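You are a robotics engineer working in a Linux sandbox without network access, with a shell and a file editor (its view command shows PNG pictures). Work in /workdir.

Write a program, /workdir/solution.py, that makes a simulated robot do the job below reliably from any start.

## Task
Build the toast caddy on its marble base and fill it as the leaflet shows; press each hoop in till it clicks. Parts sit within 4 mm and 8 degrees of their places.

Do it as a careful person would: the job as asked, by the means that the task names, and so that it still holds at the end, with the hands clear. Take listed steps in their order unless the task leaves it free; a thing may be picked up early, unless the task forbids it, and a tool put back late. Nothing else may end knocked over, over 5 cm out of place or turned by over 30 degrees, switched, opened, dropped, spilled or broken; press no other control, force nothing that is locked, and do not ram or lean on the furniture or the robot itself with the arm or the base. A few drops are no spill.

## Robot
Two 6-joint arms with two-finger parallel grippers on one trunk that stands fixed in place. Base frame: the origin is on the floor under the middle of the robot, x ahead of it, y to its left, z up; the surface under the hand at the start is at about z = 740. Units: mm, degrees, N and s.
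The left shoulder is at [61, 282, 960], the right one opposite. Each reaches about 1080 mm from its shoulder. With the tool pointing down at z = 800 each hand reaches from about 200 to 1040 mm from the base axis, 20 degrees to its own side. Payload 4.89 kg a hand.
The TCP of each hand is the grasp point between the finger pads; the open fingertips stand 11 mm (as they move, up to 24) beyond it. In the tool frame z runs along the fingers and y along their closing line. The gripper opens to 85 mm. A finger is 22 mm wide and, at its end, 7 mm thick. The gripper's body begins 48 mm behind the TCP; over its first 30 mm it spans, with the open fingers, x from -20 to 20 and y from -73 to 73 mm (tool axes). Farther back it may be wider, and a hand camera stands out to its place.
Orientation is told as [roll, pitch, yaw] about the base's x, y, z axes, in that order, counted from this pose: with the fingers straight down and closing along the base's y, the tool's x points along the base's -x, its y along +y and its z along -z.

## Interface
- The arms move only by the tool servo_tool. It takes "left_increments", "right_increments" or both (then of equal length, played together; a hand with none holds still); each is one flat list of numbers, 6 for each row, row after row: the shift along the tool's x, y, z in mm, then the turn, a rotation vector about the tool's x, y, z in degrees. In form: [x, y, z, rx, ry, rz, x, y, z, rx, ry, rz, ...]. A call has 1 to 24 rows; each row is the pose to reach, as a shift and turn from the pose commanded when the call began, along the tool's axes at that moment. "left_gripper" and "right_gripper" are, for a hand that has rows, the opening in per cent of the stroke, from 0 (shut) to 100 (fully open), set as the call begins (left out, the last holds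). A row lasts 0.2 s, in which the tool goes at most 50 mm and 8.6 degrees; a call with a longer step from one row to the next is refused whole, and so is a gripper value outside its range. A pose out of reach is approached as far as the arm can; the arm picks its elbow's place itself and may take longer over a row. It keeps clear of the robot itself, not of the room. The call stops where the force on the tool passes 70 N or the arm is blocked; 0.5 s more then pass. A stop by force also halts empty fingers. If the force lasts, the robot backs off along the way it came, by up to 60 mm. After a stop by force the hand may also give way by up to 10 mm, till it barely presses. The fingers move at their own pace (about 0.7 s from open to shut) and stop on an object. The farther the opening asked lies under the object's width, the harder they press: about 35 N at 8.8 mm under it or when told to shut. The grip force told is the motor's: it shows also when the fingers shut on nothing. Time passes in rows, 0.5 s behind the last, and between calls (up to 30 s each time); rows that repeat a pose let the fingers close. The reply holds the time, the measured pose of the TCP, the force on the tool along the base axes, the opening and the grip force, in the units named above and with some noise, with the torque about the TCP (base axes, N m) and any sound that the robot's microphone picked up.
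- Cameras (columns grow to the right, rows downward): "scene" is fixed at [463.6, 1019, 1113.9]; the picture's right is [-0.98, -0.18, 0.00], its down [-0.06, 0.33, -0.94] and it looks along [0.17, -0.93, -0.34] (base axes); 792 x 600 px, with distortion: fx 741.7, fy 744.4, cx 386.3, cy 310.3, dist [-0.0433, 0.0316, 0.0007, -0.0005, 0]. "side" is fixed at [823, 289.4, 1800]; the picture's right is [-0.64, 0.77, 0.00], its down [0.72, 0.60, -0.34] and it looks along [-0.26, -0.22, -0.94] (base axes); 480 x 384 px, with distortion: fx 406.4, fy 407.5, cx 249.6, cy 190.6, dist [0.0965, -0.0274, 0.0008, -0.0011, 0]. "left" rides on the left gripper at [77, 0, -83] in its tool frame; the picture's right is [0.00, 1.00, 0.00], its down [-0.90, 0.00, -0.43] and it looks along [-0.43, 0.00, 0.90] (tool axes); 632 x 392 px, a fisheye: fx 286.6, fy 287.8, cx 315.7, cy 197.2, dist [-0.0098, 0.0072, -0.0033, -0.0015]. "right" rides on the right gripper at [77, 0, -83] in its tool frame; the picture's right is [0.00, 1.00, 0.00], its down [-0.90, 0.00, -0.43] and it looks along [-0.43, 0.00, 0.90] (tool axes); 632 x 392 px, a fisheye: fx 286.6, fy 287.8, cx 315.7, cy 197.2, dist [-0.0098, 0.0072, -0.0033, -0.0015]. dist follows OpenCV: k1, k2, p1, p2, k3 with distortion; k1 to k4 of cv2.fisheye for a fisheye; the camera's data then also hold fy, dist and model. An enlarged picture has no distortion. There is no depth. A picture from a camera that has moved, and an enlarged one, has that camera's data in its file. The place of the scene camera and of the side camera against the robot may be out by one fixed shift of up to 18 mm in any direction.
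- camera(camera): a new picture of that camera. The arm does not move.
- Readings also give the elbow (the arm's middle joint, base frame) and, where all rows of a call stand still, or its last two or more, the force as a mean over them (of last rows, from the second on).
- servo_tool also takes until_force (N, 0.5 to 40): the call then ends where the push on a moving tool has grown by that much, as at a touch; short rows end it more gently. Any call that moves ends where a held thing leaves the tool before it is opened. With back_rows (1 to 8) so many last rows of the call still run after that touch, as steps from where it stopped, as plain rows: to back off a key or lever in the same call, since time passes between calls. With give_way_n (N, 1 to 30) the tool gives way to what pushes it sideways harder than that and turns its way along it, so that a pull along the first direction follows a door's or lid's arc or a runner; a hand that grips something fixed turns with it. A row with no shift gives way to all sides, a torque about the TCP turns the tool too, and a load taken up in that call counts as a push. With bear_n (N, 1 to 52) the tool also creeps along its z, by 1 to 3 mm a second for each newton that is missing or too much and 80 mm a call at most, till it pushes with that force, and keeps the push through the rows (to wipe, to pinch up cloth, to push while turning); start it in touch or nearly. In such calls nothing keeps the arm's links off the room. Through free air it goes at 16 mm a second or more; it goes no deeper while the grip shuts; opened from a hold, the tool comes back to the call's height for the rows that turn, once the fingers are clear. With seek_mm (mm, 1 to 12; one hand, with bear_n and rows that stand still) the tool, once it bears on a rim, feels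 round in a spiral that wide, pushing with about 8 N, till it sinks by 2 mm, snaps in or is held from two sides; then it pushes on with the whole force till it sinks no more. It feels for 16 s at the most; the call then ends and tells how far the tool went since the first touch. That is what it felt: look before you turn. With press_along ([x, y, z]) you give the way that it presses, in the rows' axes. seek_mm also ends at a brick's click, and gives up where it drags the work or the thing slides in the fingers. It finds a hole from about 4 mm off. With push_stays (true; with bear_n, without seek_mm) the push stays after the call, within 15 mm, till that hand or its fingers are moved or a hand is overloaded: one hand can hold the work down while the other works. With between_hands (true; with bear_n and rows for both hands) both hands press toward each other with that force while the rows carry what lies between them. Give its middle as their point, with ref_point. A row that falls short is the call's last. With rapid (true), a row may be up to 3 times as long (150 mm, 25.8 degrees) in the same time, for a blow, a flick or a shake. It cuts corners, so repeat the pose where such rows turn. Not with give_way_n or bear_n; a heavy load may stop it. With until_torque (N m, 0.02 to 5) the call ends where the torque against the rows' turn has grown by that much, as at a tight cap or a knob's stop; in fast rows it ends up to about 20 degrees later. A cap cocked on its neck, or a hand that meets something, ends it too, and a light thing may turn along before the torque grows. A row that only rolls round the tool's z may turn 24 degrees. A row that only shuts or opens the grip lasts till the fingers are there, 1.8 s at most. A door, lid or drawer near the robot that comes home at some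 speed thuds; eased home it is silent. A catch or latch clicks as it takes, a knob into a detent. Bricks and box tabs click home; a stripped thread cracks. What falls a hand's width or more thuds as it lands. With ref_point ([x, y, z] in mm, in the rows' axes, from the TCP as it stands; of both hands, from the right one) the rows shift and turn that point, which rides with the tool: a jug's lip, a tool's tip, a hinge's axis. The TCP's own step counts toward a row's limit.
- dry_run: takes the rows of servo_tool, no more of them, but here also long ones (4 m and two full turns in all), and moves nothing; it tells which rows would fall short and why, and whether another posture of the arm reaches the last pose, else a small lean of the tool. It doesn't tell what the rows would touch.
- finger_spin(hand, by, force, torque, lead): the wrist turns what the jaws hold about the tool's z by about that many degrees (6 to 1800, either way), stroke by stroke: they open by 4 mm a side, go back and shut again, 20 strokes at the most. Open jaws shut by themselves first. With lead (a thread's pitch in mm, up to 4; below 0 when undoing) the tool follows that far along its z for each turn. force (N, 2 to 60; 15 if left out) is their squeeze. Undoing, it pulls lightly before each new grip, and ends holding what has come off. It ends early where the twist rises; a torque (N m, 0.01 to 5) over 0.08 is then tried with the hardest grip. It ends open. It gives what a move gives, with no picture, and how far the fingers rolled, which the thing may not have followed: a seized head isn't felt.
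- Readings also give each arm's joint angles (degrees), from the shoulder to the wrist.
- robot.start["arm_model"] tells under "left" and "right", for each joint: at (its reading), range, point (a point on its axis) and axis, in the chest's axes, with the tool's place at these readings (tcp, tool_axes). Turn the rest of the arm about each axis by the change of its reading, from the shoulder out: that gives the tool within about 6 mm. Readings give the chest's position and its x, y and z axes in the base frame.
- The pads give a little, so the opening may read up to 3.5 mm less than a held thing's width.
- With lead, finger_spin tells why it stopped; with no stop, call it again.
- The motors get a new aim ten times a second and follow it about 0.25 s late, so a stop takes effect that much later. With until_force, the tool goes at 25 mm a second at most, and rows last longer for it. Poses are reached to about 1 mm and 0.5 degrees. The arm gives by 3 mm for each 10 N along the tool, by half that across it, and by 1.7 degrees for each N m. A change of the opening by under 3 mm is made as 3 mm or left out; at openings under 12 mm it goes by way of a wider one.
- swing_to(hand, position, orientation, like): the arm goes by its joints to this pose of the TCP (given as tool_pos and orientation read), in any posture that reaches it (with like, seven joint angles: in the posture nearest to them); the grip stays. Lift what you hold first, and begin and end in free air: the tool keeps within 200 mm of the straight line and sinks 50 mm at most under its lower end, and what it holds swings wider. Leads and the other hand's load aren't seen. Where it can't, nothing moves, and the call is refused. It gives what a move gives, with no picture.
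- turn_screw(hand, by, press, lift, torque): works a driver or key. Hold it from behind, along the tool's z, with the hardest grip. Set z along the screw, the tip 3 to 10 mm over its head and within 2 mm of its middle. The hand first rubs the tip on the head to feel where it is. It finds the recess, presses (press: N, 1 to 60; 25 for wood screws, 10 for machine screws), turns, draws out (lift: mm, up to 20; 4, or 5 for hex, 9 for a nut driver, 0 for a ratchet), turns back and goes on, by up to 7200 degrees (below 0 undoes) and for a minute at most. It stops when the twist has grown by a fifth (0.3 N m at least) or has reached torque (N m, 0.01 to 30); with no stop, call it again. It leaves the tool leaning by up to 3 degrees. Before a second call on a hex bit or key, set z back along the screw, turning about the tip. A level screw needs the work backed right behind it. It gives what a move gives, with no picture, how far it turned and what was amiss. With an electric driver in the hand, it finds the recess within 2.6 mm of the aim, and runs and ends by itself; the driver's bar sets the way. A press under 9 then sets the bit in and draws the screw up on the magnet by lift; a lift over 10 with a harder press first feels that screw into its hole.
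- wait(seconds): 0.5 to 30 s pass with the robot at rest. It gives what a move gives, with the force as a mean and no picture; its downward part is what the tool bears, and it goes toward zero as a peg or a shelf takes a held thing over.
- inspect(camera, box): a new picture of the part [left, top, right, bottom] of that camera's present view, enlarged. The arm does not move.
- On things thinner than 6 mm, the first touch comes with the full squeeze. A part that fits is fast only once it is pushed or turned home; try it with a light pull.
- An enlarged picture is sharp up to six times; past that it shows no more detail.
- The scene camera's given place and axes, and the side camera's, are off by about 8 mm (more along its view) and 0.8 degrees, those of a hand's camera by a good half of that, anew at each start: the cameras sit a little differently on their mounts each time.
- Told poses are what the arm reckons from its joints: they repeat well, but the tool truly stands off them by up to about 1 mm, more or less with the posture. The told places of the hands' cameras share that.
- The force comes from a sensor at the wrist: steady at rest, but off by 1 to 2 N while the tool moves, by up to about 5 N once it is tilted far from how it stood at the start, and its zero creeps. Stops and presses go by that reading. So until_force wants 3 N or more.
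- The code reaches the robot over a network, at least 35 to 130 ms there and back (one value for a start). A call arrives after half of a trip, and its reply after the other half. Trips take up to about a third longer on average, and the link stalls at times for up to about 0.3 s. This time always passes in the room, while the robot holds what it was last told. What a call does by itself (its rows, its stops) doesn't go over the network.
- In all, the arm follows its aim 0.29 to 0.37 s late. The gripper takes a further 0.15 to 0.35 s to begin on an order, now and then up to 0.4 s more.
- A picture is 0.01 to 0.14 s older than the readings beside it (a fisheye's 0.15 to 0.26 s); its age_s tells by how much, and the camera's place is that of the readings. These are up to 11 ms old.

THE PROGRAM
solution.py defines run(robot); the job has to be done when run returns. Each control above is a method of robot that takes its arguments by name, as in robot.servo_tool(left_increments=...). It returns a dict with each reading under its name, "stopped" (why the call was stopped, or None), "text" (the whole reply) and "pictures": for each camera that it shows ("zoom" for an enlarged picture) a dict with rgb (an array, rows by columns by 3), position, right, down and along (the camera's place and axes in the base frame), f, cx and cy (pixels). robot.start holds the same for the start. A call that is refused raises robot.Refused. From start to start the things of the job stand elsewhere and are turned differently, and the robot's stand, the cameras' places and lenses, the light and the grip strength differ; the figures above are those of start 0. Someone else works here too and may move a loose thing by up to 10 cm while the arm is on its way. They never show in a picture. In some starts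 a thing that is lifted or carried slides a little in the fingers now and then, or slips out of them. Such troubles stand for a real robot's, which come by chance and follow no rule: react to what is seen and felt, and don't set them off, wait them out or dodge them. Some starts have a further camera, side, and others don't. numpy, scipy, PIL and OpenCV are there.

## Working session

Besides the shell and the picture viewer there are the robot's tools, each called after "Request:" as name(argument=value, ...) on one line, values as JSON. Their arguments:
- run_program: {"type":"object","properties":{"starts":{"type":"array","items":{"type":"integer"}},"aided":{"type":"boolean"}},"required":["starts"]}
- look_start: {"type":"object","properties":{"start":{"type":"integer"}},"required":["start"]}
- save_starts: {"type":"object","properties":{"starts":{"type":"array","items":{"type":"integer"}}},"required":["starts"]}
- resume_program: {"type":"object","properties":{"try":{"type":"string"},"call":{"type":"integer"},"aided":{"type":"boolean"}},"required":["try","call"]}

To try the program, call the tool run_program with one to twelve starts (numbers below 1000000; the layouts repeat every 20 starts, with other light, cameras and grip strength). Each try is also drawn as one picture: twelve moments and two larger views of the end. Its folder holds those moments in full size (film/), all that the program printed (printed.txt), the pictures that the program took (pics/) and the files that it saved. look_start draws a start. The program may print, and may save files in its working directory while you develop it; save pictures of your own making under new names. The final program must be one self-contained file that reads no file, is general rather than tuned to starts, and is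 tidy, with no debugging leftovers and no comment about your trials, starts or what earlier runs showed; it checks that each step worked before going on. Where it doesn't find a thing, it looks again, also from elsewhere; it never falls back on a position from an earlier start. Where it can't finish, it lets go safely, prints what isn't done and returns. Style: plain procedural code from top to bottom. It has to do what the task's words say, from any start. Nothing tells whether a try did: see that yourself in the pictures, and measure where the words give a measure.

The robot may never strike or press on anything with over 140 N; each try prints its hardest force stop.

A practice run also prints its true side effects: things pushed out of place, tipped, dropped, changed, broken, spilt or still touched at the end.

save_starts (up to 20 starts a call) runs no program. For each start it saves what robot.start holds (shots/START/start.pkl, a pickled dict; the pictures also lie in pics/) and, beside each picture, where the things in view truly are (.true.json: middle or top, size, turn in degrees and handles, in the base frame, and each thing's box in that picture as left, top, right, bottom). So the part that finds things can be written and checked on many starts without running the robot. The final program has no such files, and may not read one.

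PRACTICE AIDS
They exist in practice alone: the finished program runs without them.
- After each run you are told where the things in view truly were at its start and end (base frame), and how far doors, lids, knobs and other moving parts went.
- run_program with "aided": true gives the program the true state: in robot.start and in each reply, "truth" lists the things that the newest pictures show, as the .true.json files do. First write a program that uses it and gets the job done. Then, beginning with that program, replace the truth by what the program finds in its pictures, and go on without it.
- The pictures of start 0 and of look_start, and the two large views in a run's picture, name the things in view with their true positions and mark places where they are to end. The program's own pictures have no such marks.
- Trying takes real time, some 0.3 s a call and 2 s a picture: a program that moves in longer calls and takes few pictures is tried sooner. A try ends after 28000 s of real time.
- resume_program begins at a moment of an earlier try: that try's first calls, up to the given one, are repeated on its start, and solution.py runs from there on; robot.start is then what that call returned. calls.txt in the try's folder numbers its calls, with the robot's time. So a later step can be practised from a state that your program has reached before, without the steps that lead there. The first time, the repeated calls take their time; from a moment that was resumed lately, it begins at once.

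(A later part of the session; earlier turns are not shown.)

```bash
cd /workdir && cat src/c_vision.py
```

```text
# ---------------------------------------------------------------- pictures

def camera_pose(picture):
    axes = np.column_stack([picture["right"], picture["down"], picture["along"]])
    return np.array(picture["position"], float), Rotation.from_matrix(axes).as_matrix()


def make_view(hand, picture):
    """A hand camera's picture with the pose and opening that its hand had."""
    view = dict(picture, hand=hand, opening=state["reply"][hand + "_width"])
    view["tool"] = compose(camera_pose(picture), inverse(state["told_mount"][hand]))
    view["image"] = cv2.GaussianBlur(picture["rgb"].astype(np.float32), (0, 0), 0.7)
    return view


def eye_pose(view):
    return compose(view["tool"], state["mount"][view["hand"]])


def project(view, points):
    x, y, z = np.moveaxis(local(eye_pose(view), points), -1, 0)
    if view.get("model") == "fisheye":
        radius = np.hypot(x, y) + 1e-9
        angle = np.minimum(np.arctan2(radius, z), 1.4)
        scale = angle * np.polyval([*view["dist"][::-1], 1], angle ** 2) / radius
    else:
        scale = 1 / np.maximum(z, 1.0)
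    return np.stack([x * scale * view["f"] + view["cx"],
                     y * scale * view.get("fy", view["f"]) + view["cy"]], -1)


def behind_gripper(view, points):
    eye = state["mount"][view["hand"]][0]
    rays = local(view["tool"], points) - eye
    tip, half = fingertip_reach(view["opening"]), view["opening"] / 2
    hidden = np.zeros(rays.shape[:-1], bool)
    for x in (20.0, 11.0, 0.0, -11.0):
        part = (x - eye[0]) / np.minimum(rays[..., 0], -1e-6)
        y, z = abs(eye[1] + part * rays[..., 1]), eye[2] + part * rays[..., 2]
        finger = (x < 20) & (z < tip + 2) & (y > half - 2) & (y < half + 16)
        links = (z < tip - 33) & (y < 78) & (y > half - 4 + z - (tip - 38))
        hidden |= (part < 1) & (finger | links | (z < -45) & (y < 78))
    return hidden


def sample(view, points):
    """The colours at which a two-dimensional array of points is seen, and which of them are seen."""
    pixels = project(view, points).astype(np.float32)
    height, width = view["image"].shape[:2]
    u, v = pixels[..., 0], pixels[..., 1]
    seen = (u > 1) & (u < width - 2) & (v > 1) & (v < height - 2) & ~behind_gripper(view, points)
    if view.get("model") == "fisheye":
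        seen &= np.hypot(u - view["cx"], v - view["cy"]) < 1.08 * view["f"]
    return cv2.remap(view["image"], u, v, cv2.INTER_LINEAR, borderMode=cv2.BORDER_REPLICATE), seen


def flat_grid(low, high, z, cell):
    x, y = np.meshgrid(np.arange(low[0], high[0], cell), np.arange(low[1], high[1], cell), indexing="ij")
    return np.stack([x, y, np.full_like(x, z)], -1)


def lay_flat(views, grid):
    """The pictures laid on a level grid, each cell from the camera that is nearest above it."""
    image = np.zeros(grid.shape, np.float32)
    nearest = np.full(grid.shape[:2], np.inf)
    for view in views:
        colours, seen = sample(view, grid)
        distance = np.linalg.norm(grid - eye_pose(view)[0], axis=-1)
        better = seen & (distance < nearest)
        image[better], nearest[better] = colours[better], distance[better]
    return image, np.isfinite(nearest)


# ---------------------------------------------------------------- colours

def ratio(colours, first, second):
    return np.log((colours[..., first] + 8) / (colours[..., second] + 8))


def lightness(colours):
    return np.log(colours.mean(-1) + 8)


def warmth(colours):
    return ratio(colours, 0, 2)


def ramp(values, low, high):
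    return np.clip((values - low) / (high - low), 0, 1)


def marble_likeness(colours):
    return 0.3 * lightness(colours) - abs(warmth(colours) - 0.05)


def hole_likeness(colours):
    return -colours.mean(-1) / 200


def copper_likeness(colours):
    return warmth(colours) + ratio(colours, 0, 1) - 0.5 * np.maximum(lightness(colours), 4.2)


def red_likeness(colours):
    return ramp(ratio(colours, 0, 1) + 0.6 * np.minimum(ratio(colours, 2, 1), 0), 0.15, 0.55)


def blue_likeness(colours):
    return ramp(-warmth(colours), 0.05, 0.75)


def toast_likeness(colours):
    return np.clip(-ratio(colours, 2, 1), -0.1, 0.7) * 1.5


# ---------------------------------------------------------------- outlines
# An outline function takes the eye's place in the part's frame. It returns groups of
# (points, outward normals across the line of sight, likeness function, half width of a wire or 0).

def rounded_rectangle(width, length, radius):
    corners = []
    for quarter, (x, y) in enumerate([(1, 1), (-1, 1), (-1, -1), (1, -1)]):
        angles = np.radians(90 * quarter + np.linspace(0, 90, 4))
        centre = np.array([x * (width / 2 - radius), y * (length / 2 - radius)])
        corners.append(centre + radius * np.column_stack([np.cos(angles), np.sin(angles)]))
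    return np.vstack(corners)


def circle(radius, count):
    angles = np.linspace(0, 2 * np.pi, count, endpoint=False)
    return radius * np.column_stack([np.cos(angles), np.sin(angles)])


def along_polygon(corners, spacing):
    """Evenly spread points on a closed counter-clockwise polygon, and its direction at each."""
    sides = np.roll(corners, -1, 0) - corners
    lengths = np.linalg.norm(sides, axis=1)
    ends = np.cumsum(lengths)
    stations = np.arange(spacing / 2, ends[-1], spacing)
    side = np.searchsorted(ends, stations)
    directions = unit(sides)[side]
    points = corners[side] + directions * (stations - ends[side] + lengths[side])[:, None]
    return np.pad(points, ((0, 0), (0, 1))), np.pad(directions, ((0, 0), (0, 1)))


def across_sight(points, directions, outward, eye):
    normals = unit(np.cross(directions, points - eye))
    return normals * np.sign(np.sum(normals * outward, axis=1))[:, None]


def prism_silhouette(corners, bottom, top, eye, spacing):
    """The silhouette of a polygon drawn out along z."""
    rim, directions = along_polygon(corners, spacing)
    outward = np.cross(directions, UP)
    facing = np.sum(outward * (eye - rim), axis=1) > 0
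    points, normals = [], []
    for z, side in ((top, 1), (bottom, -1)):
        edge = facing != ((eye[2] - z) * side > 0)
        points.append(rim[edge] + z * UP)
        normals.append(across_sight(points[-1], directions[edge], outward[edge] + side * UP, eye))
    sides = np.roll(corners, -1, 0) - corners
    side_normals = unit(np.column_stack([sides[:, 1], -sides[:, 0]]))
    side_facing = np.sum(side_normals * (eye[:2] - corners), axis=1) > 0
    heights = np.linspace(bottom, top, max(int((top - bottom) / spacing), 3) + 2)[1:-1]
    for i in np.flatnonzero(side_facing != np.roll(side_facing, 1)):
        points.append(np.column_stack([np.tile(corners[i], (len(heights), 1)), heights]))
        normals.append(across_sight(points[-1], UP, np.append(side_normals[i] + side_normals[i - 1], 0), eye))
    return np.vstack(points), np.vstack(normals)


def hole_places(slot):
    y = (slot - 2) * HOOP_PITCH
    return np.array([(-HOOP_SPAN / 2, y, 0), (HOOP_SPAN / 2, y, 0)])


def base_outline(eye):
    """The frame is in the middle of the top face."""
    width, length, height = BASE_SIZE
    groups = [(*prism_silhouette(rounded_rectangle(width, length, 15), -height, 0, eye, 5), marble_likeness, 0)]
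    free = [hole_places(slot) for slot in range(5) if slot not in state["hoops"]]
    if free:
        ring, directions = along_polygon(circle(HOLE_RADIUS, 48), np.pi * HOLE_RADIUS / 6)
        holes = np.vstack(free)
        points = (holes[:, None] + ring - 1.4 * UP).reshape(-1, 3)
        normals = across_sight(points, np.tile(directions, (len(holes), 1)), np.tile(ring, (len(holes), 1)), eye)
        groups.append((points, normals, hole_likeness, 0))
    return groups


def stand_outline(eye):
    """The frame is in the middle of the top face."""
    width, length, height = STAND_SIZE
    return [(*prism_silhouette(rounded_rectangle(width, length, 5), -height, 0, eye, 5), warmth, 0)]


def hoop_line():
    """Points along the middle of the wire. The frame is between the feet, x along the bar, z up."""
    bar = HOOP_HEIGHT - WIRE / 2
    angles = np.radians(np.arange(0, 90, 9))
    half = [(HOOP_SPAN / 2, z) for z in np.arange(2, bar - HOOP_BEND - 1, 2.5)]
    half += list(np.array([HOOP_SPAN / 2, bar]) + HOOP_BEND * (np.column_stack([np.cos(angles), np.sin(angles)]) - 1))
    half += [(x, bar) for x in np.arange(HOOP_SPAN / 2 - HOOP_BEND, 1, -2.5)]
    return np.array([(x, 0, z) for x, z in half] + [(-x, 0, z) for x, z in half[::-1]])


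def hoop_outline(eye, buried=0.0):
    line = hoop_line()
    normals = unit(np.cross(np.gradient(line, axis=0), line - eye))
    clear = line[:, 2] > buried + 2 * (buried > 0)
    groups = [(line[clear], normals[clear], copper_likeness, WIRE / 2)]
    if not buried:
        for x in (-HOOP_SPAN / 2, HOOP_SPAN / 2):
            foot = np.array([x, 0, 0])
            away = unit((foot - eye) * [1, 1, 0]) * (1 if eye[2] < 0 else -1)
            outward = np.array([yawed(angle) @ away for angle in np.linspace(-30, 30, 7)])
            points = foot + outward * WIRE / 2
            groups.append((points, across_sight(points, np.cross(UP, outward), outward - UP, eye), copper_likeness, 0))
    return groups


def toast_outline(eye):
    """The frame is in the middle of the cut edge, x away from the tail, z up."""
    axes = np.array([[1, 0, 0], [0, 0, 1], [0, -1, 0]], float)
    half = TOAST_THICKNESS / 2
    points, normals = prism_silhouette(TOAST_PROFILE, -half, half, axes @ eye, 2.5)
    return [(points @ axes, normals @ axes, toast_likeness, 0)]


def pot_outline(eye, likeness):
    """The frame is in the pot's middle, z towards its mouth."""
    half = POT_SIZE / 2
    return [(*prism_silhouette(circle(half, 90), -half, half, eye, 2.5), likeness, 0)]


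# ---------------------------------------------------------------- fitting outlines to edges

EDGE_STEP = 0.15


def edge_table(outline, pose, view, reach):
    """For each visible point of the outline, how strong an edge lies at each offset along its normal."""
    eye = eye_pose(view)[0]
    count = int(reach / EDGE_STEP)
    all_points, all_normals, tables = [], [], []
    for points, normals, likeness, half_width in outline(local(pose, eye)):
        if not len(points):
            continue
        points, normals = placed(pose, points), normals @ pose[1].T
        margin = int(round(half_width / EDGE_STEP))
        offsets = np.arange(-count - margin - 8, count + margin + 9) * EDGE_STEP
        colours, seen = sample(view, points[:, None] + offsets[:, None] * normals[:, None])
        pixel = np.linalg.norm(pose[0] - eye) / view["f"]
        blur = max(pixel, 0.25) / EDGE_STEP
        fall = -gaussian_filter1d(likeness(colours), blur, axis=1, order=1) * 3.2 * blur
        fall = np.where(seen, fall, 0)[:, 8:-8]
        if margin:
            outer, inner = np.maximum(fall[:, 2 * margin:], 0), np.maximum(-fall[:, :-2 * margin], 0)
            fall = np.sqrt(outer * inner)
        visible = seen[:, len(offsets) // 2]
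        all_points.append(points[visible])
        all_normals.append(normals[visible])
        tables.append(np.maximum(fall[visible], 0))
    return np.vstack(all_points), np.vstack(all_normals), np.vstack(tables)


def motion_rows(points, normals, frame):
    """How far each point goes along its normal for a shift (mm) and turn (degrees) of the frame."""
    return np.hstack([normals @ frame[1], np.radians(np.cross(points - frame[0], normals) @ frame[1])])


def nudged(pose, change):
    return compose(pose, (change[:3], turn(change[3:])))


def strongest_edges(table):
    middle = table.shape[1] // 2
    offsets = np.arange(table.shape[1]) - middle
    best = np.argmax(np.sqrt(table) * (1 - 0.4 * (offsets / middle) ** 2), axis=1)
    strength = table[np.arange(len(table)), best]
    return offsets[best] * EDGE_STEP, ramp(strength, 0.03, 0.15) * (abs(offsets[best]) < middle)


def robust_solve(rows, offsets, weights, spread, drift, scale):
    """Least squares that ignores stray edges and keeps drift + result within about the spread of zero."""
    stiffness = (scale / np.maximum(spread, 1e-3)) ** 2
    change = np.zeros(rows.shape[1])
    for _ in range(6):
        trust = weights / (1 + ((offsets - rows @ change) / scale) ** 2) ** 2
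        change = np.linalg.solve(rows.T @ (rows * trust[:, None]) + np.diag(stiffness),
                                 rows.T @ (trust * offsets) - stiffness * drift)
    return change


def search_edges(rows, table, spread):
    """The change of pose, within about the spread, that puts the most points on edges."""
    random = np.random.default_rng(0)
    middle = table.shape[1] // 2
    kept = np.zeros((1, 6))
    for shrink, slack in ((1.0, 1.2), (0.4, 0.7), (0.15, 0.4)):
        merit = maximum_filter1d(np.sqrt(np.minimum(table, 0.5)), 2 * int(slack / EDGE_STEP) + 1, axis=1)
        merit[:, [0, -1]] = 0
        changes = np.vstack([kept, kept[random.integers(len(kept), size=1500)]
                             + random.normal(size=(1500, 6)) * spread * shrink])
        columns = np.clip(np.rint(changes @ rows.T / EDGE_STEP).astype(int) + middle, 0, 2 * middle)
        score = merit[np.arange(len(table)), columns].mean(1)
        score *= 1 - 0.004 * np.sum((changes / np.maximum(spread, 1e-3)) ** 2, axis=1)
        kept = changes[np.argsort(-score)[:15]]
    return kept[0]


def fit(outline, pose, views, spread, pivot=(0, 0, 0)):
    """Fits an outline to the views, starting from a pose that is off by about the spread
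    (mm along and degrees about the part's axes, through the pivot).
    Returns the pose and the share of the outline that lies on edges."""
    spread, pivot = np.array(spread, float), np.array(pivot, float)
    frame, drift, support = shifted(pose, pivot), np.zeros(6), 0.0
    for reach in (2.5 * max(spread[:3].max(), 0.7 * spread[3:].max()) + 2, 2.0, 1.2, 1.0):
        parts = [edge_table(outline, shifted(frame, -pivot), view, reach) for view in views]
        points, normals, table = (np.vstack(column) for column in zip(*parts))
        if len(points) < 12:
            return pose, 0.0
        rows = motion_rows(points, normals, frame)
        if reach > 2.0:
            change = search_edges(rows, table, spread)
        else:
            offsets, weights = strongest_edges(table)
            change = robust_solve(rows, offsets, weights, spread, drift, reach / 2.5)
            support = np.mean(weights * (abs(offsets - rows @ change) < 0.7))
        frame, drift = nudged(frame, change), drift + change
    return shifted(frame, -pivot), support


def calibrate(hand, base, views, base_spread):
    """Finds the camera's true place on its hand together with the base's pose, from views of the base."""
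    spread = np.array([*base_spread, 4, 4, 4, 0.6, 0.6, 0.6])
    poses = [fit(base_outline, base, [view], (5, 5, 4, 0.7, 0.7, 1.5)) for view in views]
    marks = box_corners((-40, -90, 0), (40, 90, 0))[::2]
    sightings = [(view, local(eye_pose(view), placed(pose, marks))) for view, (pose, support) in zip(views, poses)
                 if support > 0.45]
    if len(sightings) < 3:
        return base, 0.0
    drift, support = np.zeros(12), 0.0
    for reach in (None, None, None, 1.5, 1.0, 1.0):
        rows, offsets, weights = [], [], []
        for view, seen_marks in sightings:
            eye = eye_pose(view)
            if reach is None:
                points = np.repeat(placed(base, marks), 2, axis=0)
                sight = np.repeat(unit(seen_marks @ eye[1].T), 2, axis=0)
                normals = unit(np.cross(sight, np.tile(eye[1].T[:2], (len(marks), 1))))
                found, weight = np.sum((eye[0] - points) * normals, axis=1), np.full(len(points), 30.0)
            else:
                points, normals, table = edge_table(base_outline, base, view, reach)
                found, weight = strongest_edges(table)
            rows.append(np.hstack([motion_rows(points, normals, base), -motion_rows(points, normals, eye)]))
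            offsets.append(found)
            weights.append(weight)
        rows, offsets, weights = np.vstack(rows), np.concatenate(offsets), np.concatenate(weights)
        scale = 0.6 if reach else 20.0
        change = robust_solve(rows, offsets, weights * (0.04 if reach else scale ** 2 / 60), spread, drift, scale)
        base, state["mount"][hand] = nudged(base, change[:6]), nudged(state["mount"][hand], change[6:])
        drift += change
        support = np.mean(weights * (abs(offsets - rows @ change) < 0.7))
    return base, support


# ---------------------------------------------------------------- finding parts roughly

def patch(low, high, spacing=2.0):
    return flat_grid(low, high, 0, spacing)[..., :2].reshape(-1, 2) + spacing / 2


def border(width, length, inner, outer):
    points = patch((-width / 2 - outer, -length / 2 - outer), (width / 2 + outer, length / 2 + outer))
    return points[(abs(points[:, 0]) > width / 2 + inner) | (abs(points[:, 1]) > length / 2 + inner)]


def match_plan(grid, layers, yaws, count=1):
    """Where on the grid a plan fits best. A layer is (feature image, points of the plan, weight);
    the score is the weighted sum of each feature's mean at its points. Returns [(score, pose)]."""
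    cell = grid[1, 0, 0] - grid[0, 0, 0]
    best, best_yaw = np.full(grid.shape[:2], -np.inf), np.zeros(grid.shape[:2])
    for yaw in yaws:
        score = 0
        for feature, points, weight in layers:
            cells = np.rint(points @ yawed(yaw)[:2, :2].T / cell).astype(int)
            half = abs(cells).max(0)
            kernel = np.zeros(2 * half + 1, np.float32)
            np.add.at(kernel, tuple((cells + half).T), weight / len(points))
            score = score + cv2.filter2D(feature.astype(np.float32), -1, kernel, borderType=cv2.BORDER_CONSTANT)
        best_yaw[score > best] = yaw
        best = np.maximum(best, score)
    matches = []
    for _ in range(count):
        at = np.unravel_index(np.argmax(best), best.shape)
        matches.append((best[at], (grid[at].copy(), yawed(best_yaw[at]))))
        best[np.linalg.norm(grid - grid[at], axis=-1) < 15] = -np.inf
    return matches


def table_grid(z, cell):
    return flat_grid((330, -700), (980, 720), z, cell)


def spot_base(views):
    """Likely poses of the marble base: a pale, colourless slab with ten dark holes."""
    width, length, height = BASE_SIZE
    grid = table_grid(state["table"] + height, 2.0)
    image, seen = lay_flat(views, grid)
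    light = lightness(image)
    pale = seen * ramp(abs(warmth(image) - 0.05), 0.35, 0.1) * ramp(light - np.median(light[seen]), -0.6, -0.1)
    dots = cv2.morphologyEx(light, cv2.MORPH_BLACKHAT, np.ones((7, 7), np.uint8))
    dots = cv2.dilate(seen * ramp(dots, 0.1, 0.5).astype(np.float32), np.ones((3, 3), np.uint8))
    holes = np.vstack([hole_places(slot) for slot in range(5)])[:, :2]
    layers = [(pale, patch((-width / 2, -length / 2), (width / 2, length / 2)), 1.0),
              (pale, border(width, length, 6, 22), -1.0),
              (dots, holes, 0.6), (dots, holes[:-2] + [0, HOOP_PITCH / 2], -0.4)]
    return [pose for _, pose in match_plan(grid, layers, np.arange(-88, 92, 4), 3)]


def spot_stand(views):
    """The likely pose of the hoops' wooden stand on its black board."""
    width, length, height = STAND_SIZE
    grid = table_grid(state["table"] + BOARD_HEIGHT + height, 3.0)
    image, seen = lay_flat(views, grid)
    light = lightness(image)
    wood = seen * ramp(warmth(image), 0.15, 0.45)
    black = seen * (1 - wood) * ramp(light - np.median(light[seen]), -0.2, -0.6)
    layers = [(wood, patch((-width / 2, -length / 2), (width / 2, length / 2)), 1.0),
              (black, border(width, length, 4, 22), 1.0)]
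    return match_plan(grid, layers, np.arange(-88, 92, 4))[0]


def spot_rack(views):
    """The likely pose of the blue cooling board, at the middle of its top."""
    grid = table_grid(state["table"] + BOARD_HEIGHT, 3.0)
    image, seen = lay_flat(views, grid)
    light = lightness(image)
    blue = seen * ramp(-warmth(image), 0.0, 0.2) * ramp(light - np.median(light[seen]), -0.9, -0.6)
    layers = [(blue, border(240, 240, 0, 28), 1.0), (blue, border(300, 300, 2, 24), -1.0)]
    return match_plan(grid, layers, np.arange(-44, 46, 2))[0]
```

```bash
cd /workdir && cat dev/off.py dev/t1.py dev/lib1.py dev/e3.py m.py
```

```text
import sys,json,glob,pickle,time,os
for f in sorted(glob.glob('/workdir/src/[a-w]*.py')): exec(compile(open(f).read(),f,'exec'))
def things(s):
    seen={}
    for f in glob.glob(f'/workdir/shots/{s}/pics/*.true.json'):
        for t in json.load(open(f))['things']: seen[(t['name'],tuple(t['centre']))]=t
    return list(seen.values())
def setup(d):
    state.clear(); state.update(reply=d,told_mount={},mount={},hoops=set(),table=740.)
    for h in HANDS:
        tool=(np.array(d[h+'_tool_pos']),Rotation.from_euler('xyz',d[h+'_orientation'],degrees=True).as_matrix()@DOWN)
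        state['told_mount'][h]=state['mount'][h]=compose(inverse(tool),camera_pose(d['pictures'][h]))
def draw(view,outline,pose,im=None,col=(0,255,0)):
    im=view['rgb'][:,:,::-1].copy() if im is None else im
    for p,n,l,hw in outline(local(pose,eye_pose(view)[0])):
        for q in ([p] if not hw else [p+n*hw,p-n*hw]):
            P=placed(pose,q)
            for (u,v),hid in zip(project(view,P),behind_gripper(view,P)): cv2.circle(im,(int(u*16),int(v*16)),20,(0,0,255) if hid else col,-1,cv2.LINE_AA,4)
    return im
def sheet(ims,cols,cell,out='/workdir/v/a.png'):
    ims=[cv2.resize(i,(cell,int(cell*i.shape[0]/i.shape[1])),interpolation=cv2.INTER_AREA) for i in ims]; rows=[]
    for i in range(0,len(ims),cols):
        r=ims[i:i+cols]; c=np.zeros((max(x.shape[0] for x in r),cell*cols,3),np.uint8)
        for j,x in enumerate(r): c[:x.shape[0],j*cell:(j+1)*cell]=x
        rows.append(c)
    cv2.imwrite(out,np.vstack(rows))
def ps(pose): return '%s %s'%(pose[0].round(1),Rotation.from_matrix(pose[1]).as_euler('xyz',degrees=True).round(1))
np.set_printoptions(suppress=True,linewidth=160)
exec(open('/workdir/dev/off.py').read())
for s in range(0,40):
    d=pickle.load(open(f'shots/{s}/start.pkl','rb')); setup(d); T=things(s); g=lambda n:[t for t in T if n in t['name']][0]
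    V=[make_view(h,d['pictures'][h]) for h in HANDS]; t=time.time()
    b=spot_base(V)[0]; sc,st=spot_stand(V); rc,rk=spot_rack(V)
    e=lambda p,t,o=0,off=0:'%s %3d'%((p[0]-t['centre']+[off,0,0])[:2].round(),wrapped(heading(p[1][:,0])-t['yaw']-o))
    print(s,'base',e(b,g('marble')),'stand',round(sc,2),e(st,g('black'),90,60),'rack',round(rc,2),e(rk,g('cooling'),90),round(time.time()-t,1))
import numpy as np, cv2, pickle, time
from scipy.spatial.transform import Rotation as Rot
DOWN=np.diag([-1.,1.,-1.])
S={}
def rx(a): return Rot.from_euler('x',a,degrees=True).as_matrix()
def ry(a): return Rot.from_euler('y',a,degrees=True).as_matrix()
def rz(a): return Rot.from_euler('z',a,degrees=True).as_matrix()
def meas(h):
    r=S['r']; return np.array(r[h+'_tool_pos']),Rot.from_euler('xyz',r[h+'_orientation'],degrees=True).as_matrix()@DOWN
def pose(h):
    if h+'cmd' not in S: S[h+'cmd']=meas(h)
    return S[h+'cmd']
def servo(h,rows,grip=None,**kw):
    p,R=pose(h)
    a={h+'_increments':[float(x) for x in np.ravel(rows)]}
    if grip is not None: a[h+'_gripper']=float(np.clip(grip/85*100,0,100))
    r=S['r']=S['robot'].servo_tool(**a,**kw)
    S[h+'cmd']=(p+R@np.array(rows[-1][:3],float),R@Rot.from_rotvec(rows[-1][3:],degrees=True).as_matrix())
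    ex=[k for k in r if not k.startswith(('left_','right_','chest','text','truth','pictures','clock','stopped','left joints','right joints'))]
    if r['stopped'] or ex: print('   !',r['clock'],r['stopped'],[(k,r[k]) for k in ex])
    if r['stopped'] or any('touch' in k for k in ex): S[h+'cmd']=meas(h)
    if S.get('held'):
        m=meas(h); c=[t for t in truth(S['held'])]
        if c:
            t=min(c,key=lambda t:np.linalg.norm(t['centre']-m[0]))
            print('   held',r['clock'],S['held'],(m[1].T@(t['centre']-m[0])).round(1),'yaw',round(t['yaw']-r[h+'_orientation'][2]),'tilt',t['tilt'],'w',r[h+'_width'],r[h+'_gripper_force'],'F',r[h+'_wrist_force'],'err',(m[0]-S[h+'cmd'][0]).round(1),r[h+'_orientation'][:2])
    for t in r.get('truth',[]):
        if any(k in t['name'] for k in('pot','base','board','napkin','leaflet')) and not (S.get('held') and S['held'] in t['name']):
            o=S.setdefault('tr',{}).get(t['name'])
            if o is not None and np.linalg.norm(np.array(o)-t['centre'])>3: print('   MOVED',r['clock'],t['name'],o,t['centre'],t.get('yaw'),t.get('tilt'),'hand',r[h+'_tool_pos'])
        S.setdefault('tr',{})[t['name']]=t['centre']
    return r
def move(h,p,R=None,grip=None,step=40,turn=7.5,hold=0,**kw):
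    while True:
        p0,R0=pose(h); R1=R0 if R is None else R
        d=R0.T@(np.array(p,float)-p0); w=Rot.from_matrix(R0.T@R1).as_rotvec(degrees=True)
        n=max(1,int(np.ceil(max(np.linalg.norm(d)/step,np.linalg.norm(w)/turn))))
        m=min(n,24-hold)
        rows=[np.r_[d,w]*(i+1)/n for i in range(m)]
        if m==n: rows+= [rows[-1]]*hold
        r=servo(h,rows,grip,**kw)
        if m==n or r['stopped']: return r
def show(tag,h):
    r=S['r']; print(tag,'t',r['clock'],r[h+'_tool_pos'],r[h+'_orientation'],'F',r[h+'_wrist_force'],'T',r[h+'_wrist_torque'],'w',r[h+'_width'],r[h+'_gripper_force'],'stop',r['stopped'],[ (k,r[k]) for k in r if not k.startswith(('left_','right_','chest','text','truth','pictures','clock','stopped','left joints','right joints'))])
def proj(pic,P):
    q=np.atleast_2d(P)-pic['position']; x,y,z=q@pic['right'],q@pic['down'],q@pic['along']
    if pic.get('model')=='fisheye':
        r=np.hypot(x,y)+1e-9; t=np.arctan2(r,z); k=pic['dist']; s=t*(1+k[0]*t**2+k[1]*t**4+k[2]*t**6+k[3]*t**8)/r
        return np.c_[x*s*pic['f']+pic['cx'],y*s*pic['fy']+pic['cy']]
    return np.c_[x/z*pic['f']+pic['cx'],y/z*pic['f']+pic['cy']]
def snap(c):
    p=S['robot'].camera(camera=c)['pictures'][c]; S[c]=p; return p
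def zoom(c,pts,pad=5):
    pic=dict(S['robot'].start['pictures'][c])
    if c in('left','right'):
        p,R=meas(c); pic['position']=p+R@[77,0,-83]; pic['right']=R@[0,1,0]; pic['down']=R@[-.902,0,-.432]; pic['along']=R@[-.432,0,.902]
    uv=proj(pic,np.array(pts,float)); H,W=pic['rgb'].shape[:2]
    lo=np.clip(uv.min(0)-pad,0,[W,H]); hi=np.clip(uv.max(0)+pad,0,[W,H])
    z=S['robot'].inspect(camera=c,box=[int(lo[0]),int(lo[1]),int(hi[0]),int(hi[1])])['pictures']['zoom']
    S.setdefault('log',[]).append((c,S['r'].get(c+'_tool_pos'),S['r'].get(c+'_orientation'),z))
    return z
def cube(c,s): return np.array(c)+np.array([[i,j,k] for i in(-1,1) for j in(-1,1) for k in(-1,1)])*np.array(s)/2
def truth(name): return [t for t in S['r']['truth'] if name in t['name']]
def lookat(h,target,dist,yaw=0,pitch=0,**kw):
    R=rz(yaw)@ry(pitch)@DOWN
    cam=np.array(target,float)-dist*(R@[-.432,0,.902])
    return move(h,cam-R@[77,0,-83],R,hold=2,**kw)
def base():
    t=truth('marble')[0]; return np.array(t['centre'])+[0,0,11],t['yaw']
def run(robot):
    S['robot']=robot; S['r']=robot.start
    move('right',[500,-450,1000]); move('left',[520,150,1050]); snap('left')
    for k in range(5):
        L=[x for x in truth('hoop') if np.linalg.norm(x['centre']-base()[0])>100 and x['tilt']<10]
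        if not L: break
        t=min(L,key=lambda x:x['centre'][1]); h=t['centre']; print('HOOP',k,h)
        move('left',[h[0],h[1],900],rz(t['yaw'])@DOWN,grip=30)
        t=min(truth('hoop'),key=lambda x:np.linalg.norm(np.array(x['centre'])-h)); 
        if np.linalg.norm(np.array(t['centre'])-h)>2: print('MOVED hoop',h,t)
        h=t['centre']
        move('left',[h[0],h[1],825],rz(t['yaw'])@DOWN)
        S['held']='hoop'; servo('left',[[0]*6],0)
        move('left',[h[0],h[1],900])
        b,yaw=base(); t=b+rz(yaw)@[0,-48+24*k,0]
        move('left',[t[0],t[1],900],rz(yaw)@DOWN)
        b,yaw=base(); t=b+rz(yaw)@[0,-48+24*k,0]
        move('left',[t[0],t[1],842],rz(yaw)@DOWN,hold=1)
        move('left',[t[0],t[1],818],until_force=6)
        if meas('left')[0][2]<826:
            for i in range(5):
                r=servo('left',[[0,0,1.5,0,0,0]]*2)
                if 'heard' in r: break
        S['held']=None
        servo('left',[[0]*6],14); move('left',[t[0],t[1],900]); print([(x['centre'],x['tilt']) for x in truth('hoop')])
    for name,side in(('blue butter',1),('red jam',-1)):
        move('left',[520,150,1050],DOWN,grip=85); snap('left')
        if not truth(name): continue
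        t=truth(name)[0]; print('POT',t)
        if t['tilt']>30: continue
        b,yaw=base(); R=rz(yaw+90*side*-1)@DOWN
        c=t['centre']; move('left',[c[0],c[1],900],R); c=truth(name)[0]['centre']; move('left',[c[0],c[1],900],R)
        move('left',[c[0],c[1],c[2]+17]); S['held']=name; servo('left',[[0]*6],0)
        move('left',[c[0],c[1],900]); b,yaw=base(); t=b+rz(yaw)@[0,83*side,0]
        move('left',[t[0],t[1],900]); move('left',[t[0],t[1],807],hold=1); move('left',[t[0],t[1],780],until_force=5)
        S['held']=None; servo('left',[[0]*6],60); move('left',[t[0],t[1],900]); print(truth(name),t)
    move('left',[500,450,1000],DOWN); move('right',[520,-150,1050]); snap('right')
    for k in range(4):
        L=[x for x in truth('toast') if np.linalg.norm(x['centre']-base()[0])>100 and x['tilt']<10]
        if not L: break
        t=max(L,key=lambda x:x['centre'][1]); h=t['centre']+rz(t['yaw'])@[7,0,0]; print('TOAST',k,h)
        move('right',[h[0],h[1],930],rz(t['yaw'])@DOWN,grip=35)
        move('right',[h[0],h[1],826+24-(10 if k%2 else 20)])
        S['held']='toast'; servo('right',[[0]*6],10.5 if k<2 else 0)
        move('right',[h[0],h[1],930])
        b,yaw=base(); t=b+rz(yaw)@[7,36-24*k,0]
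        move('right',[t[0],t[1],930],rz(yaw)@DOWN); move('right',[t[0],t[1],870],step=20); move('right',[t[0],t[1],835],until_force=3)
        S['held']=None; servo('right',[[0]*6],16); move('right',[t[0],t[1],930]); print([(x['centre'],x['tilt']) for x in truth('toast')],t)
#!/usr/bin/env python3
import sys,cv2,numpy as np
# m.py out cols cell files...
out,cols,cell=sys.argv[1],int(sys.argv[2]),int(sys.argv[3]); ims=[]
for f in sys.argv[4:]:
    im=cv2.imread(f); s=cell/im.shape[1]; im=cv2.resize(im,None,fx=s,fy=s,interpolation=cv2.INTER_AREA if s<1 else cv2.INTER_CUBIC)[:,:cell]
    cv2.putText(im,'/'.join(f.split('/')[-3:]).replace('pics/','').replace('.png','')[-34:],(3,14),0,.45,(0,255,255),1); ims.append(im)
rows=[]
for i in range(0,len(ims),cols):
    r=ims[i:i+cols]; H=max(x.shape[0] for x in r); c=np.zeros((H,cell*cols,3),np.uint8)
    for j,x in enumerate(r): c[:x.shape[0],j*cell:j*cell+x.shape[1]]=x
    rows.append(c)
cv2.imwrite(out,np.vstack(rows))
```

View /workdir/start0/pics/000_scene.png

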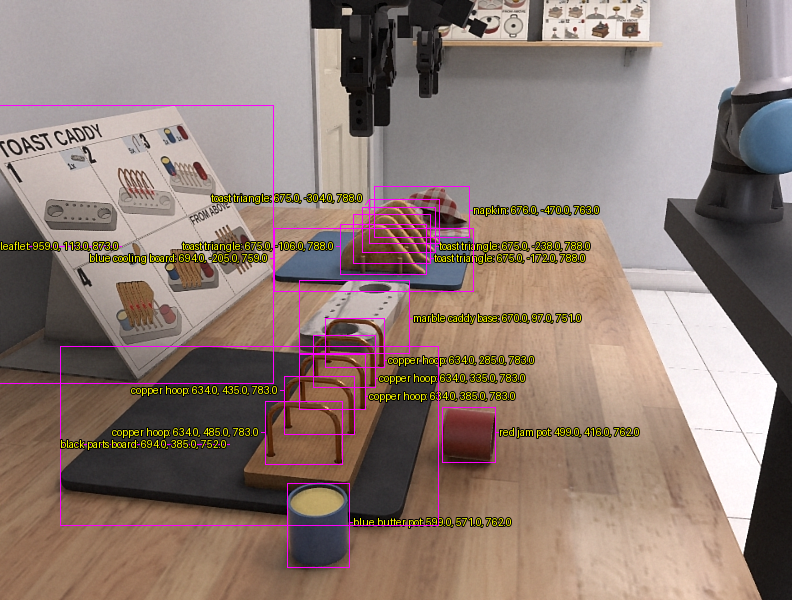

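```bash
cd /workdir && ls runs/003_start3 runs/003_start3/pics runs/004_start3 runs/004_start3/pics && cat dev/e1.py dev/e2.py && sed -n 1,40p summ.txt && cat shots/3/pics/000_left.true.json | head -c 2500
```

```text
runs/003_start3:
calls.txt
film
film.png
log.pkl
pics
printed.txt
solution.py

runs/003_start3/pics:
000_left.json
000_left.png
000_right.json
000_right.png
000_scene.json
000_scene.png
000_side.json
000_side.png
004_left.json
004_left.png
005_zoom.json
005_zoom.png
006_zoom.json
006_zoom.png
008_zoom.json
008_zoom.png
011_zoom.json
011_zoom.png
013_zoom.json
013_zoom.png
016_zoom.json
016_zoom.png
019_zoom.json
019_zoom.png
021_zoom.json
021_zoom.png
022_left.json
022_left.png
026_left.json
026_left.png
027_zoom.json
027_zoom.png
030_zoom.json
030_zoom.png
033_right.json
033_right.png
035_zoom.json
035_zoom.png
037_right.json
037_right.png
038_zoom.json
038_zoom.png

runs/004_start3:
calls.txt
film
film.png
log.pkl
pics
printed.txt
solution.py

runs/004_start3/pics:
000_left.json
000_left.png
000_right.json
000_right.png
000_scene.json
000_scene.png
000_side.json
000_side.png
005_zoom.json
005_zoom.png
007_zoom.json
007_zoom.png
010_zoom.json
010_zoom.png
012_zoom.json
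012_zoom.png
022_left.json
022_left.png
023_zoom.json
023_zoom.png
026_zoom.json
026_zoom.png
027_zoom.json
027_zoom.png
038_zoom.json
038_zoom.png
044_zoom.json
044_zoom.png
053_left.json
053_left.png
054_zoom.json
054_zoom.png
058_zoom.json
058_zoom.png
059_zoom.json
059_zoom.png
070_zoom.json
070_zoom.png
076_zoom.json
076_zoom.png
def run(robot):
    S['robot']=robot; S['r']=robot.start
    b=np.array(truth('marble')[0]['centre'])+[0,0,11]
    L=np.array(truth('leaflet')[0]['centre'])
    t=sorted([np.array(x['centre']) for x in truth('toast')],key=lambda c:c[1])
    hp=sorted([np.array(x['centre']) for x in truth('hoop')],key=lambda c:c[1])
    move('right',[450,-450,1050])
    lookat('left',L+[-40,-135,-70],300,0,-30); show('leaf','left'); snap('left')
    zoom('left',cube(L+[-50,-135,-70],[50,130,110]))
    zoom('left',cube(L+[-50,0,-70],[50,130,110]))
    for yaw,pitch in((0,25),(0,0),(50,0),(-50,0),(90,10),(0,-20)):
        lookat('left',b,260,yaw,pitch); show('base','left'); zoom('left',cube(b,[95,226,0]))
    snap('left')
    move('left',pose('left')[0]+[0,100,80])
    lookat('left',hp[0],230,0,0); snap('left'); zoom('left',cube(hp[0],[70,110,70]))
    lookat('left',hp[0],230,70,-20); zoom('left',cube(hp[0],[70,30,70]))
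    move('left',[550,400,1050],DOWN)
    lookat('right',t[0],260,0,0); snap('right'); zoom('right',cube(t[0],[140,100,80]))
    lookat('right',t[0],280,90,-25); snap('right'); zoom('right',cube(t[0],[140,20,80]))
    pickle.dump(S['log'],open('log.pkl','wb'))
def run(robot):
    S['robot']=robot; S['r']=robot.start
    b=np.array(truth('marble')[0]['centre'])+[0,0,11]
    hp=sorted([np.array(x['centre']) for x in truth('hoop')],key=lambda c:c[1])
    G=np.array([550,60,950.])
    move('left',G,rz(90)@DOWN)
    lookat('right',G,230,90,-64.4); show('r','right')
    for g in (85,30,12,0):
        servo('left',[[0]*6]*6,g); show('g','left'); zoom('right',cube(G+[0,0,10],[110 if g>50 else 70,10,70]))
    move('right',pose('right')[0]+[0,-150,0]); 
    lookat('right',b+[0,0,25],260,90,-35); show('r','right')
    for k in range(2):
        h=hp[k]
        move('left',[h[0],h[1],900],DOWN,grip=30,hold=2); show('over','left')
        move('left',[h[0],h[1],827],DOWN,hold=2); show('at','left')
        servo('left',[[0]*6]*5,0); show('grip','left')
        move('left',[h[0],h[1],900],DOWN,hold=2); show('up','left')
        snap('left'); zoom('left',cube(pose('left')[0]+[-10,0,-40],[70,40,70]))
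        t=b+[0,48*0-48+24*k,0]
        move('left',[t[0],t[1],900],DOWN,hold=2)
        move('left',[t[0],t[1],844],DOWN,hold=3); show('above','left'); print(truth('hoop'))
        zoom('left',cube(t+[-30,0,10],[30,50,30])); zoom('right',cube(t+[0,0,35],[90,20,90]))
        for i in range(8):
            move('left',pose('left')[0]-[0,0,4],DOWN,hold=2,until_force=10); show('down','left')
            if S['r']['stopped']: break
        zoom('right',cube(t+[0,0,35],[90,20,90]))
        for i in range(4):
            servo('left',[[0,0,3,0,0,0]]*3); show('press','left'); print([x['centre'] for x in truth('hoop')])
            if 'click' in S['r']['text']: print(S['r']['text']); break
        zoom('right',cube(t+[0,0,35],[90,20,90]))
        servo('left',[[0]*6]*4,14); show('open','left')
        move('left',[t[0],t[1],900],DOWN); print(truth('hoop'))
    pickle.dump(S['log'],open('log.pkl','wb'))
--- 0 [612.0, 289.5, 1026.9] [627.0, -302.4, 1020.8] [0.0, 0.0, 0.0] [0.0, 0.0, 960.0] [('scene', (600, 792, 3), 742, [464, 1019, 1114]), ('right', (392, 632, 3), 287, [550, -302, 1104]), ('left', (392, 632, 3), 287, [536, 290, 1110]), ('side', (384, 480, 3), 406, [823, 289, 1800])]
   black parts board [694.0, 385.0, 752.0] [300.0, 300.0, 24.0] -90.0 0 [740.0, 764.0]
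   blue butter pot [599.0, 571.0, 762.0] [44.0, 44.0, 44.0] -144.0 0 [740.0, 784.0]
   blue cooling board [694.0, -205.0, 759.0] [300.0, 300.0, 38.0] -90.0 0 [740.0, 778.0]
   copper hoop [634.0, 285.0, 783.0] [65.0, 5.0, 66.0] 0.0 0 [750.0, 817.0]
   copper hoop [634.0, 335.0, 783.0] [65.0, 5.0, 66.0] 0.0 0 [750.0, 817.0]
   copper hoop [634.0, 385.0, 783.0] [65.0, 5.0, 66.0] 0.0 0 [750.0, 816.0]
   copper hoop [634.0, 435.0, 783.0] [65.0, 5.0, 66.0] 0.0 0 [750.0, 816.0]
   copper hoop [634.0, 485.0, 783.0] [65.0, 5.0, 66.0] 0.0 0 [750.0, 816.0]
   leaflet [959.0, 113.0, 873.0] [420.0, 193.0, 265.0] -93.0 0 [740.0, 1005.0]
   marble caddy base [670.0, 97.0, 751.0] [95.0, 226.0, 22.0] -4.0 0 [740.0, 762.0]
   napkin [676.0, -470.0, 763.0] None None None None
   red jam pot [499.0, 416.0, 762.0] [44.0, 44.0, 44.0] -93.0 90 [732.0, 791.0]
   toast triangle [675.0, -304.0, 788.0] [135.0, 12.0, 76.0] 0.0 0 [750.0, 826.0]
   toast triangle [675.0, -238.0, 788.0] [135.0, 12.0, 76.0] 0.0 0 [750.0, 826.0]
   toast triangle [675.0, -172.0, 788.0] [135.0, 12.0, 76.0] 0.0 0 [750.0, 826.0]
   toast triangle [675.0, -106.0, 788.0] [135.0, 12.0, 76.0] 0.0 0 [750.0, 826.0]
--- 1 [591.5, 164.2, 1010.7] [543.1, -340.0, 1025.7] [-0.1, 0.0, 0.0] [-0.0, -0.0, 959.9] [('scene', (600, 792, 3), 782, [334, -795, 1166]), ('right', (392, 632, 3), 287, [466, -339, 1108]), ('left', (392, 632, 3), 287, [515, 166, 1094]), ('side', (384, 480, 3), 518, [804, 195, 2115])]
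   black parts board [686.0, 297.0, 752.0] [300.0, 300.0, 24.0] -89.0 0 [740.0, 764.0]
   blue butter pot [775.0, 313.0, 772.0] [44.0, 44.0, 44.0] 8.0 0 [750.0, 794.0]
   blue cooling board [693.0, -306.0, 759.0] [300.0, 300.0, 38.0] -90.0 0 [740.0, 778.0]
   copper hoop [623.0, 396.0, 783.0] [65.0, 5.0, 66.0] 1.0 0 [750.0, 816.0]
   copper hoop [625.0, 346.0, 783.0] [65.0, 5.0, 66.0] 1.0 0 [750.0, 816.0]
   copper hoop [626.0, 296.0, 783.0] [65.0, 5.0, 66.0] 1.0 0 [750.0, 816.0]
   copper hoop [627.0, 246.0, 783.0] [65.0, 5.0, 66.0] 1.0 0 [750.0, 817.0]
   copper hoop [628.0, 196.0, 783.0] [65.0, 5.0, 66.0] 1.0 0 [750.0, 817.0]
   leaflet [954.0, -4.0, 873.0] [420.0, 193.0, 265.0] -90.0 0 [740.0, 1005.0]
   marble caddy base [654.0, -17.0, 751.0] [95.0, 226.0, 22.0] 2.0 0 [740.0, 762.0]
   napkin [676.0, -570.0, 763.0] None None None None
   red jam pot [776.0, 102.0, 762.0] [44.0, 44.0, 44.0] 2.0 90 [732.0, 791.0]
   toast triangle [674.0, -405.0, 788.0] [135.0, 12.0, 76.0] 0.0 0 [750.0, 826.0]
   toast triangle [674.0, -339.0, 788.0] [135.0, 12.0, 76.0] 0.0 0 [750.0, 826.0]
   toast triangle [674.0, -273.0, 788.0] [135.0, 12.0, 76.0] 0.0 0 [750.0, 826.0]
   toast triangle [674.0, -207.0, 788.0] [135.0, 12.0, 76.0] 0.0 0 [750.0, 826.0]
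--- 2 [551.9, 97.9, 982.1] [632.7, -431.9, 1001.4] [0.0, 0.0, 0.0] [0.0, 0.1, 959.9] [('scene', (600, 792, 3), 782, [122, -1158, 1266]), ('right', (392, 632, 3), 287, [555, -432, 1084]), ('left', (392, 632, 3), 287, [474, 98, 1065]), ('side', (384, 480, 3), 518, [92, -143, 2109])]
   black parts board [586.0, 246.0, 752.0] [300.0, 300.0, 24.0] -93.0 0 [740.0, 764.0]
   blue butter pot [687.0, 360.0, 772.0] [44.0, 44.0, 44.0] 22.0 0 [750.0, 794.0]
   blue cooling board [594.0, -355.0, 759.0] [300.0, 300.0, 38.0] -90.0 0 [740.0, 778.0]
   copper hoop [520.0, 149.0, 783.0] [65.0, 5.0, 66.0] -3.0 0 [750.0, 817.0]
   copper hoop [523.0, 199.0, 783.0] [65.0, 5.0, 66.0] -3.0 0 [750.0, 817.0]
{"time_s": 0.0, "things": [{"name": "marble caddy base", "centre": [568.0, 26.0, 751.0], "size": [95.0, 226.0, 22.0], "yaw": 0.0, "tilt": 0, "foot_top_z": [740.0, 762.0], "box": [76, 42, 251, 145]}, {"name": "red jam pot", "centre": [675.0, 174.0, 767.0], "size": [44.0, 44.0, 44.0], "yaw": -171.0, "tilt": 16, "foot_top_z": [738.0, 795.0], "box": [249, 155, 299, 204]}, {"name": "blue butter pot", "centre": [640.0, 258.0, 772.0], "size": [44.0, 44.0, 44.0], "yaw": 98.0, "tilt": 0, "foot_top_z": [750.0, 794.0], "box": [329, 127, 374, 178]}, {"name": "toast triangle", "centre": [575.0, -156.0, 788.0], "size": [135.0, 12.0, 76.0], "yaw": 0.0, "tilt": 0, "foot_top_z": [750.0, 826.0], "box": [25, 62, 90, 169]}, {"name": "toast triangle", "centre": [575.0, -222.0, 788.0], "size": [135.0, 12.0, 76.0], "yaw": 0.0, "tilt": 0, "foot_top_z": [750.0, 826.0], "box": [6, 70, 66, 171]}, {"name": "toast triangle", "centre": [575.0, -288.0, 788.0], "size": [135.0, 12.0, 76.0], "yaw": 0.0, "tilt": 0, "foot_top_z": [750.0, 826.0], "box": [-5, 79, 45, 172]}, {"name": "toast triangle", "centre": [575.0, -354.0, 788.0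], "size": [135.0, 12.0, 76.0], "yaw": 0.0, "tilt": 0, "foot_top_z": [750.0, 826.0], "box": [-5, 87, 27, 172]}, {"name": "copper hoop", "centre": [530.0, 445.0, 783.0], "size": [65.0, 5.0, 66.0], "yaw": 0.0, "tilt": 0, "foot_top_z": [750.0, 816.0], "box": [485, 35, 539, 105]}, {"name": "copper hoop", "centre": [530.0, 395.0, 783.0], "size": [65.0, 5.0, 66.0], "yaw": 0.0, "tilt": 0, "foot_top_z": [750.0, 816.0], "box": [453, 27, 504, 97]}, {"name": "copper hoop", "centre": [530.0, 345.0, 783.0], "size": [65.0, 5.0, 66.0], "yaw": 0.0, "tilt": 0, "foot_top_z": [750.0, 816.0], "box": [416, 21, 461, 90]}, {"name": "copper hoop", "centre": [530.0, 295.0, 783.0], "size": [65.0, 5.0, 66.0], "yaw": 0.0, "tilt": 0, "foot_top_z": [750.0, 816.0], "box": [377, 17, 408, 84]}, {"name": "copper hoop", "centre": [530.0, 245.0, 783.0], "size": [65.0, 5.0, 66.0], "yaw": 0.0, "tilt": 0, "foot_top_z": [750.0, 816.0], "box": [335, 14, 349, 81]}, {"name": "black parts board", "centre": [590.0, 345.0, 752.0], "size": [300.0, 300.0, 24.0], "yaw": -90.0, "tilt": 0, "foot_top_z": [740.0, 764.0], "box": [287, -25, 552, 221]}, {"name": "blue cooling board", "centre": [594.0, -255.0, 759.0], "size": [300.0, 300.0, 38.0], "yaw": -90.0, "tilt": 0, "foot_top_z": [740.0, 778.0], "box": [-5, 1, 142, 218]}, {"name": "leaflet", "centre": [860.0, 24.0, 873.0], "size": [420.0, 193.0, 265.0], "yaw": -90.0,
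```

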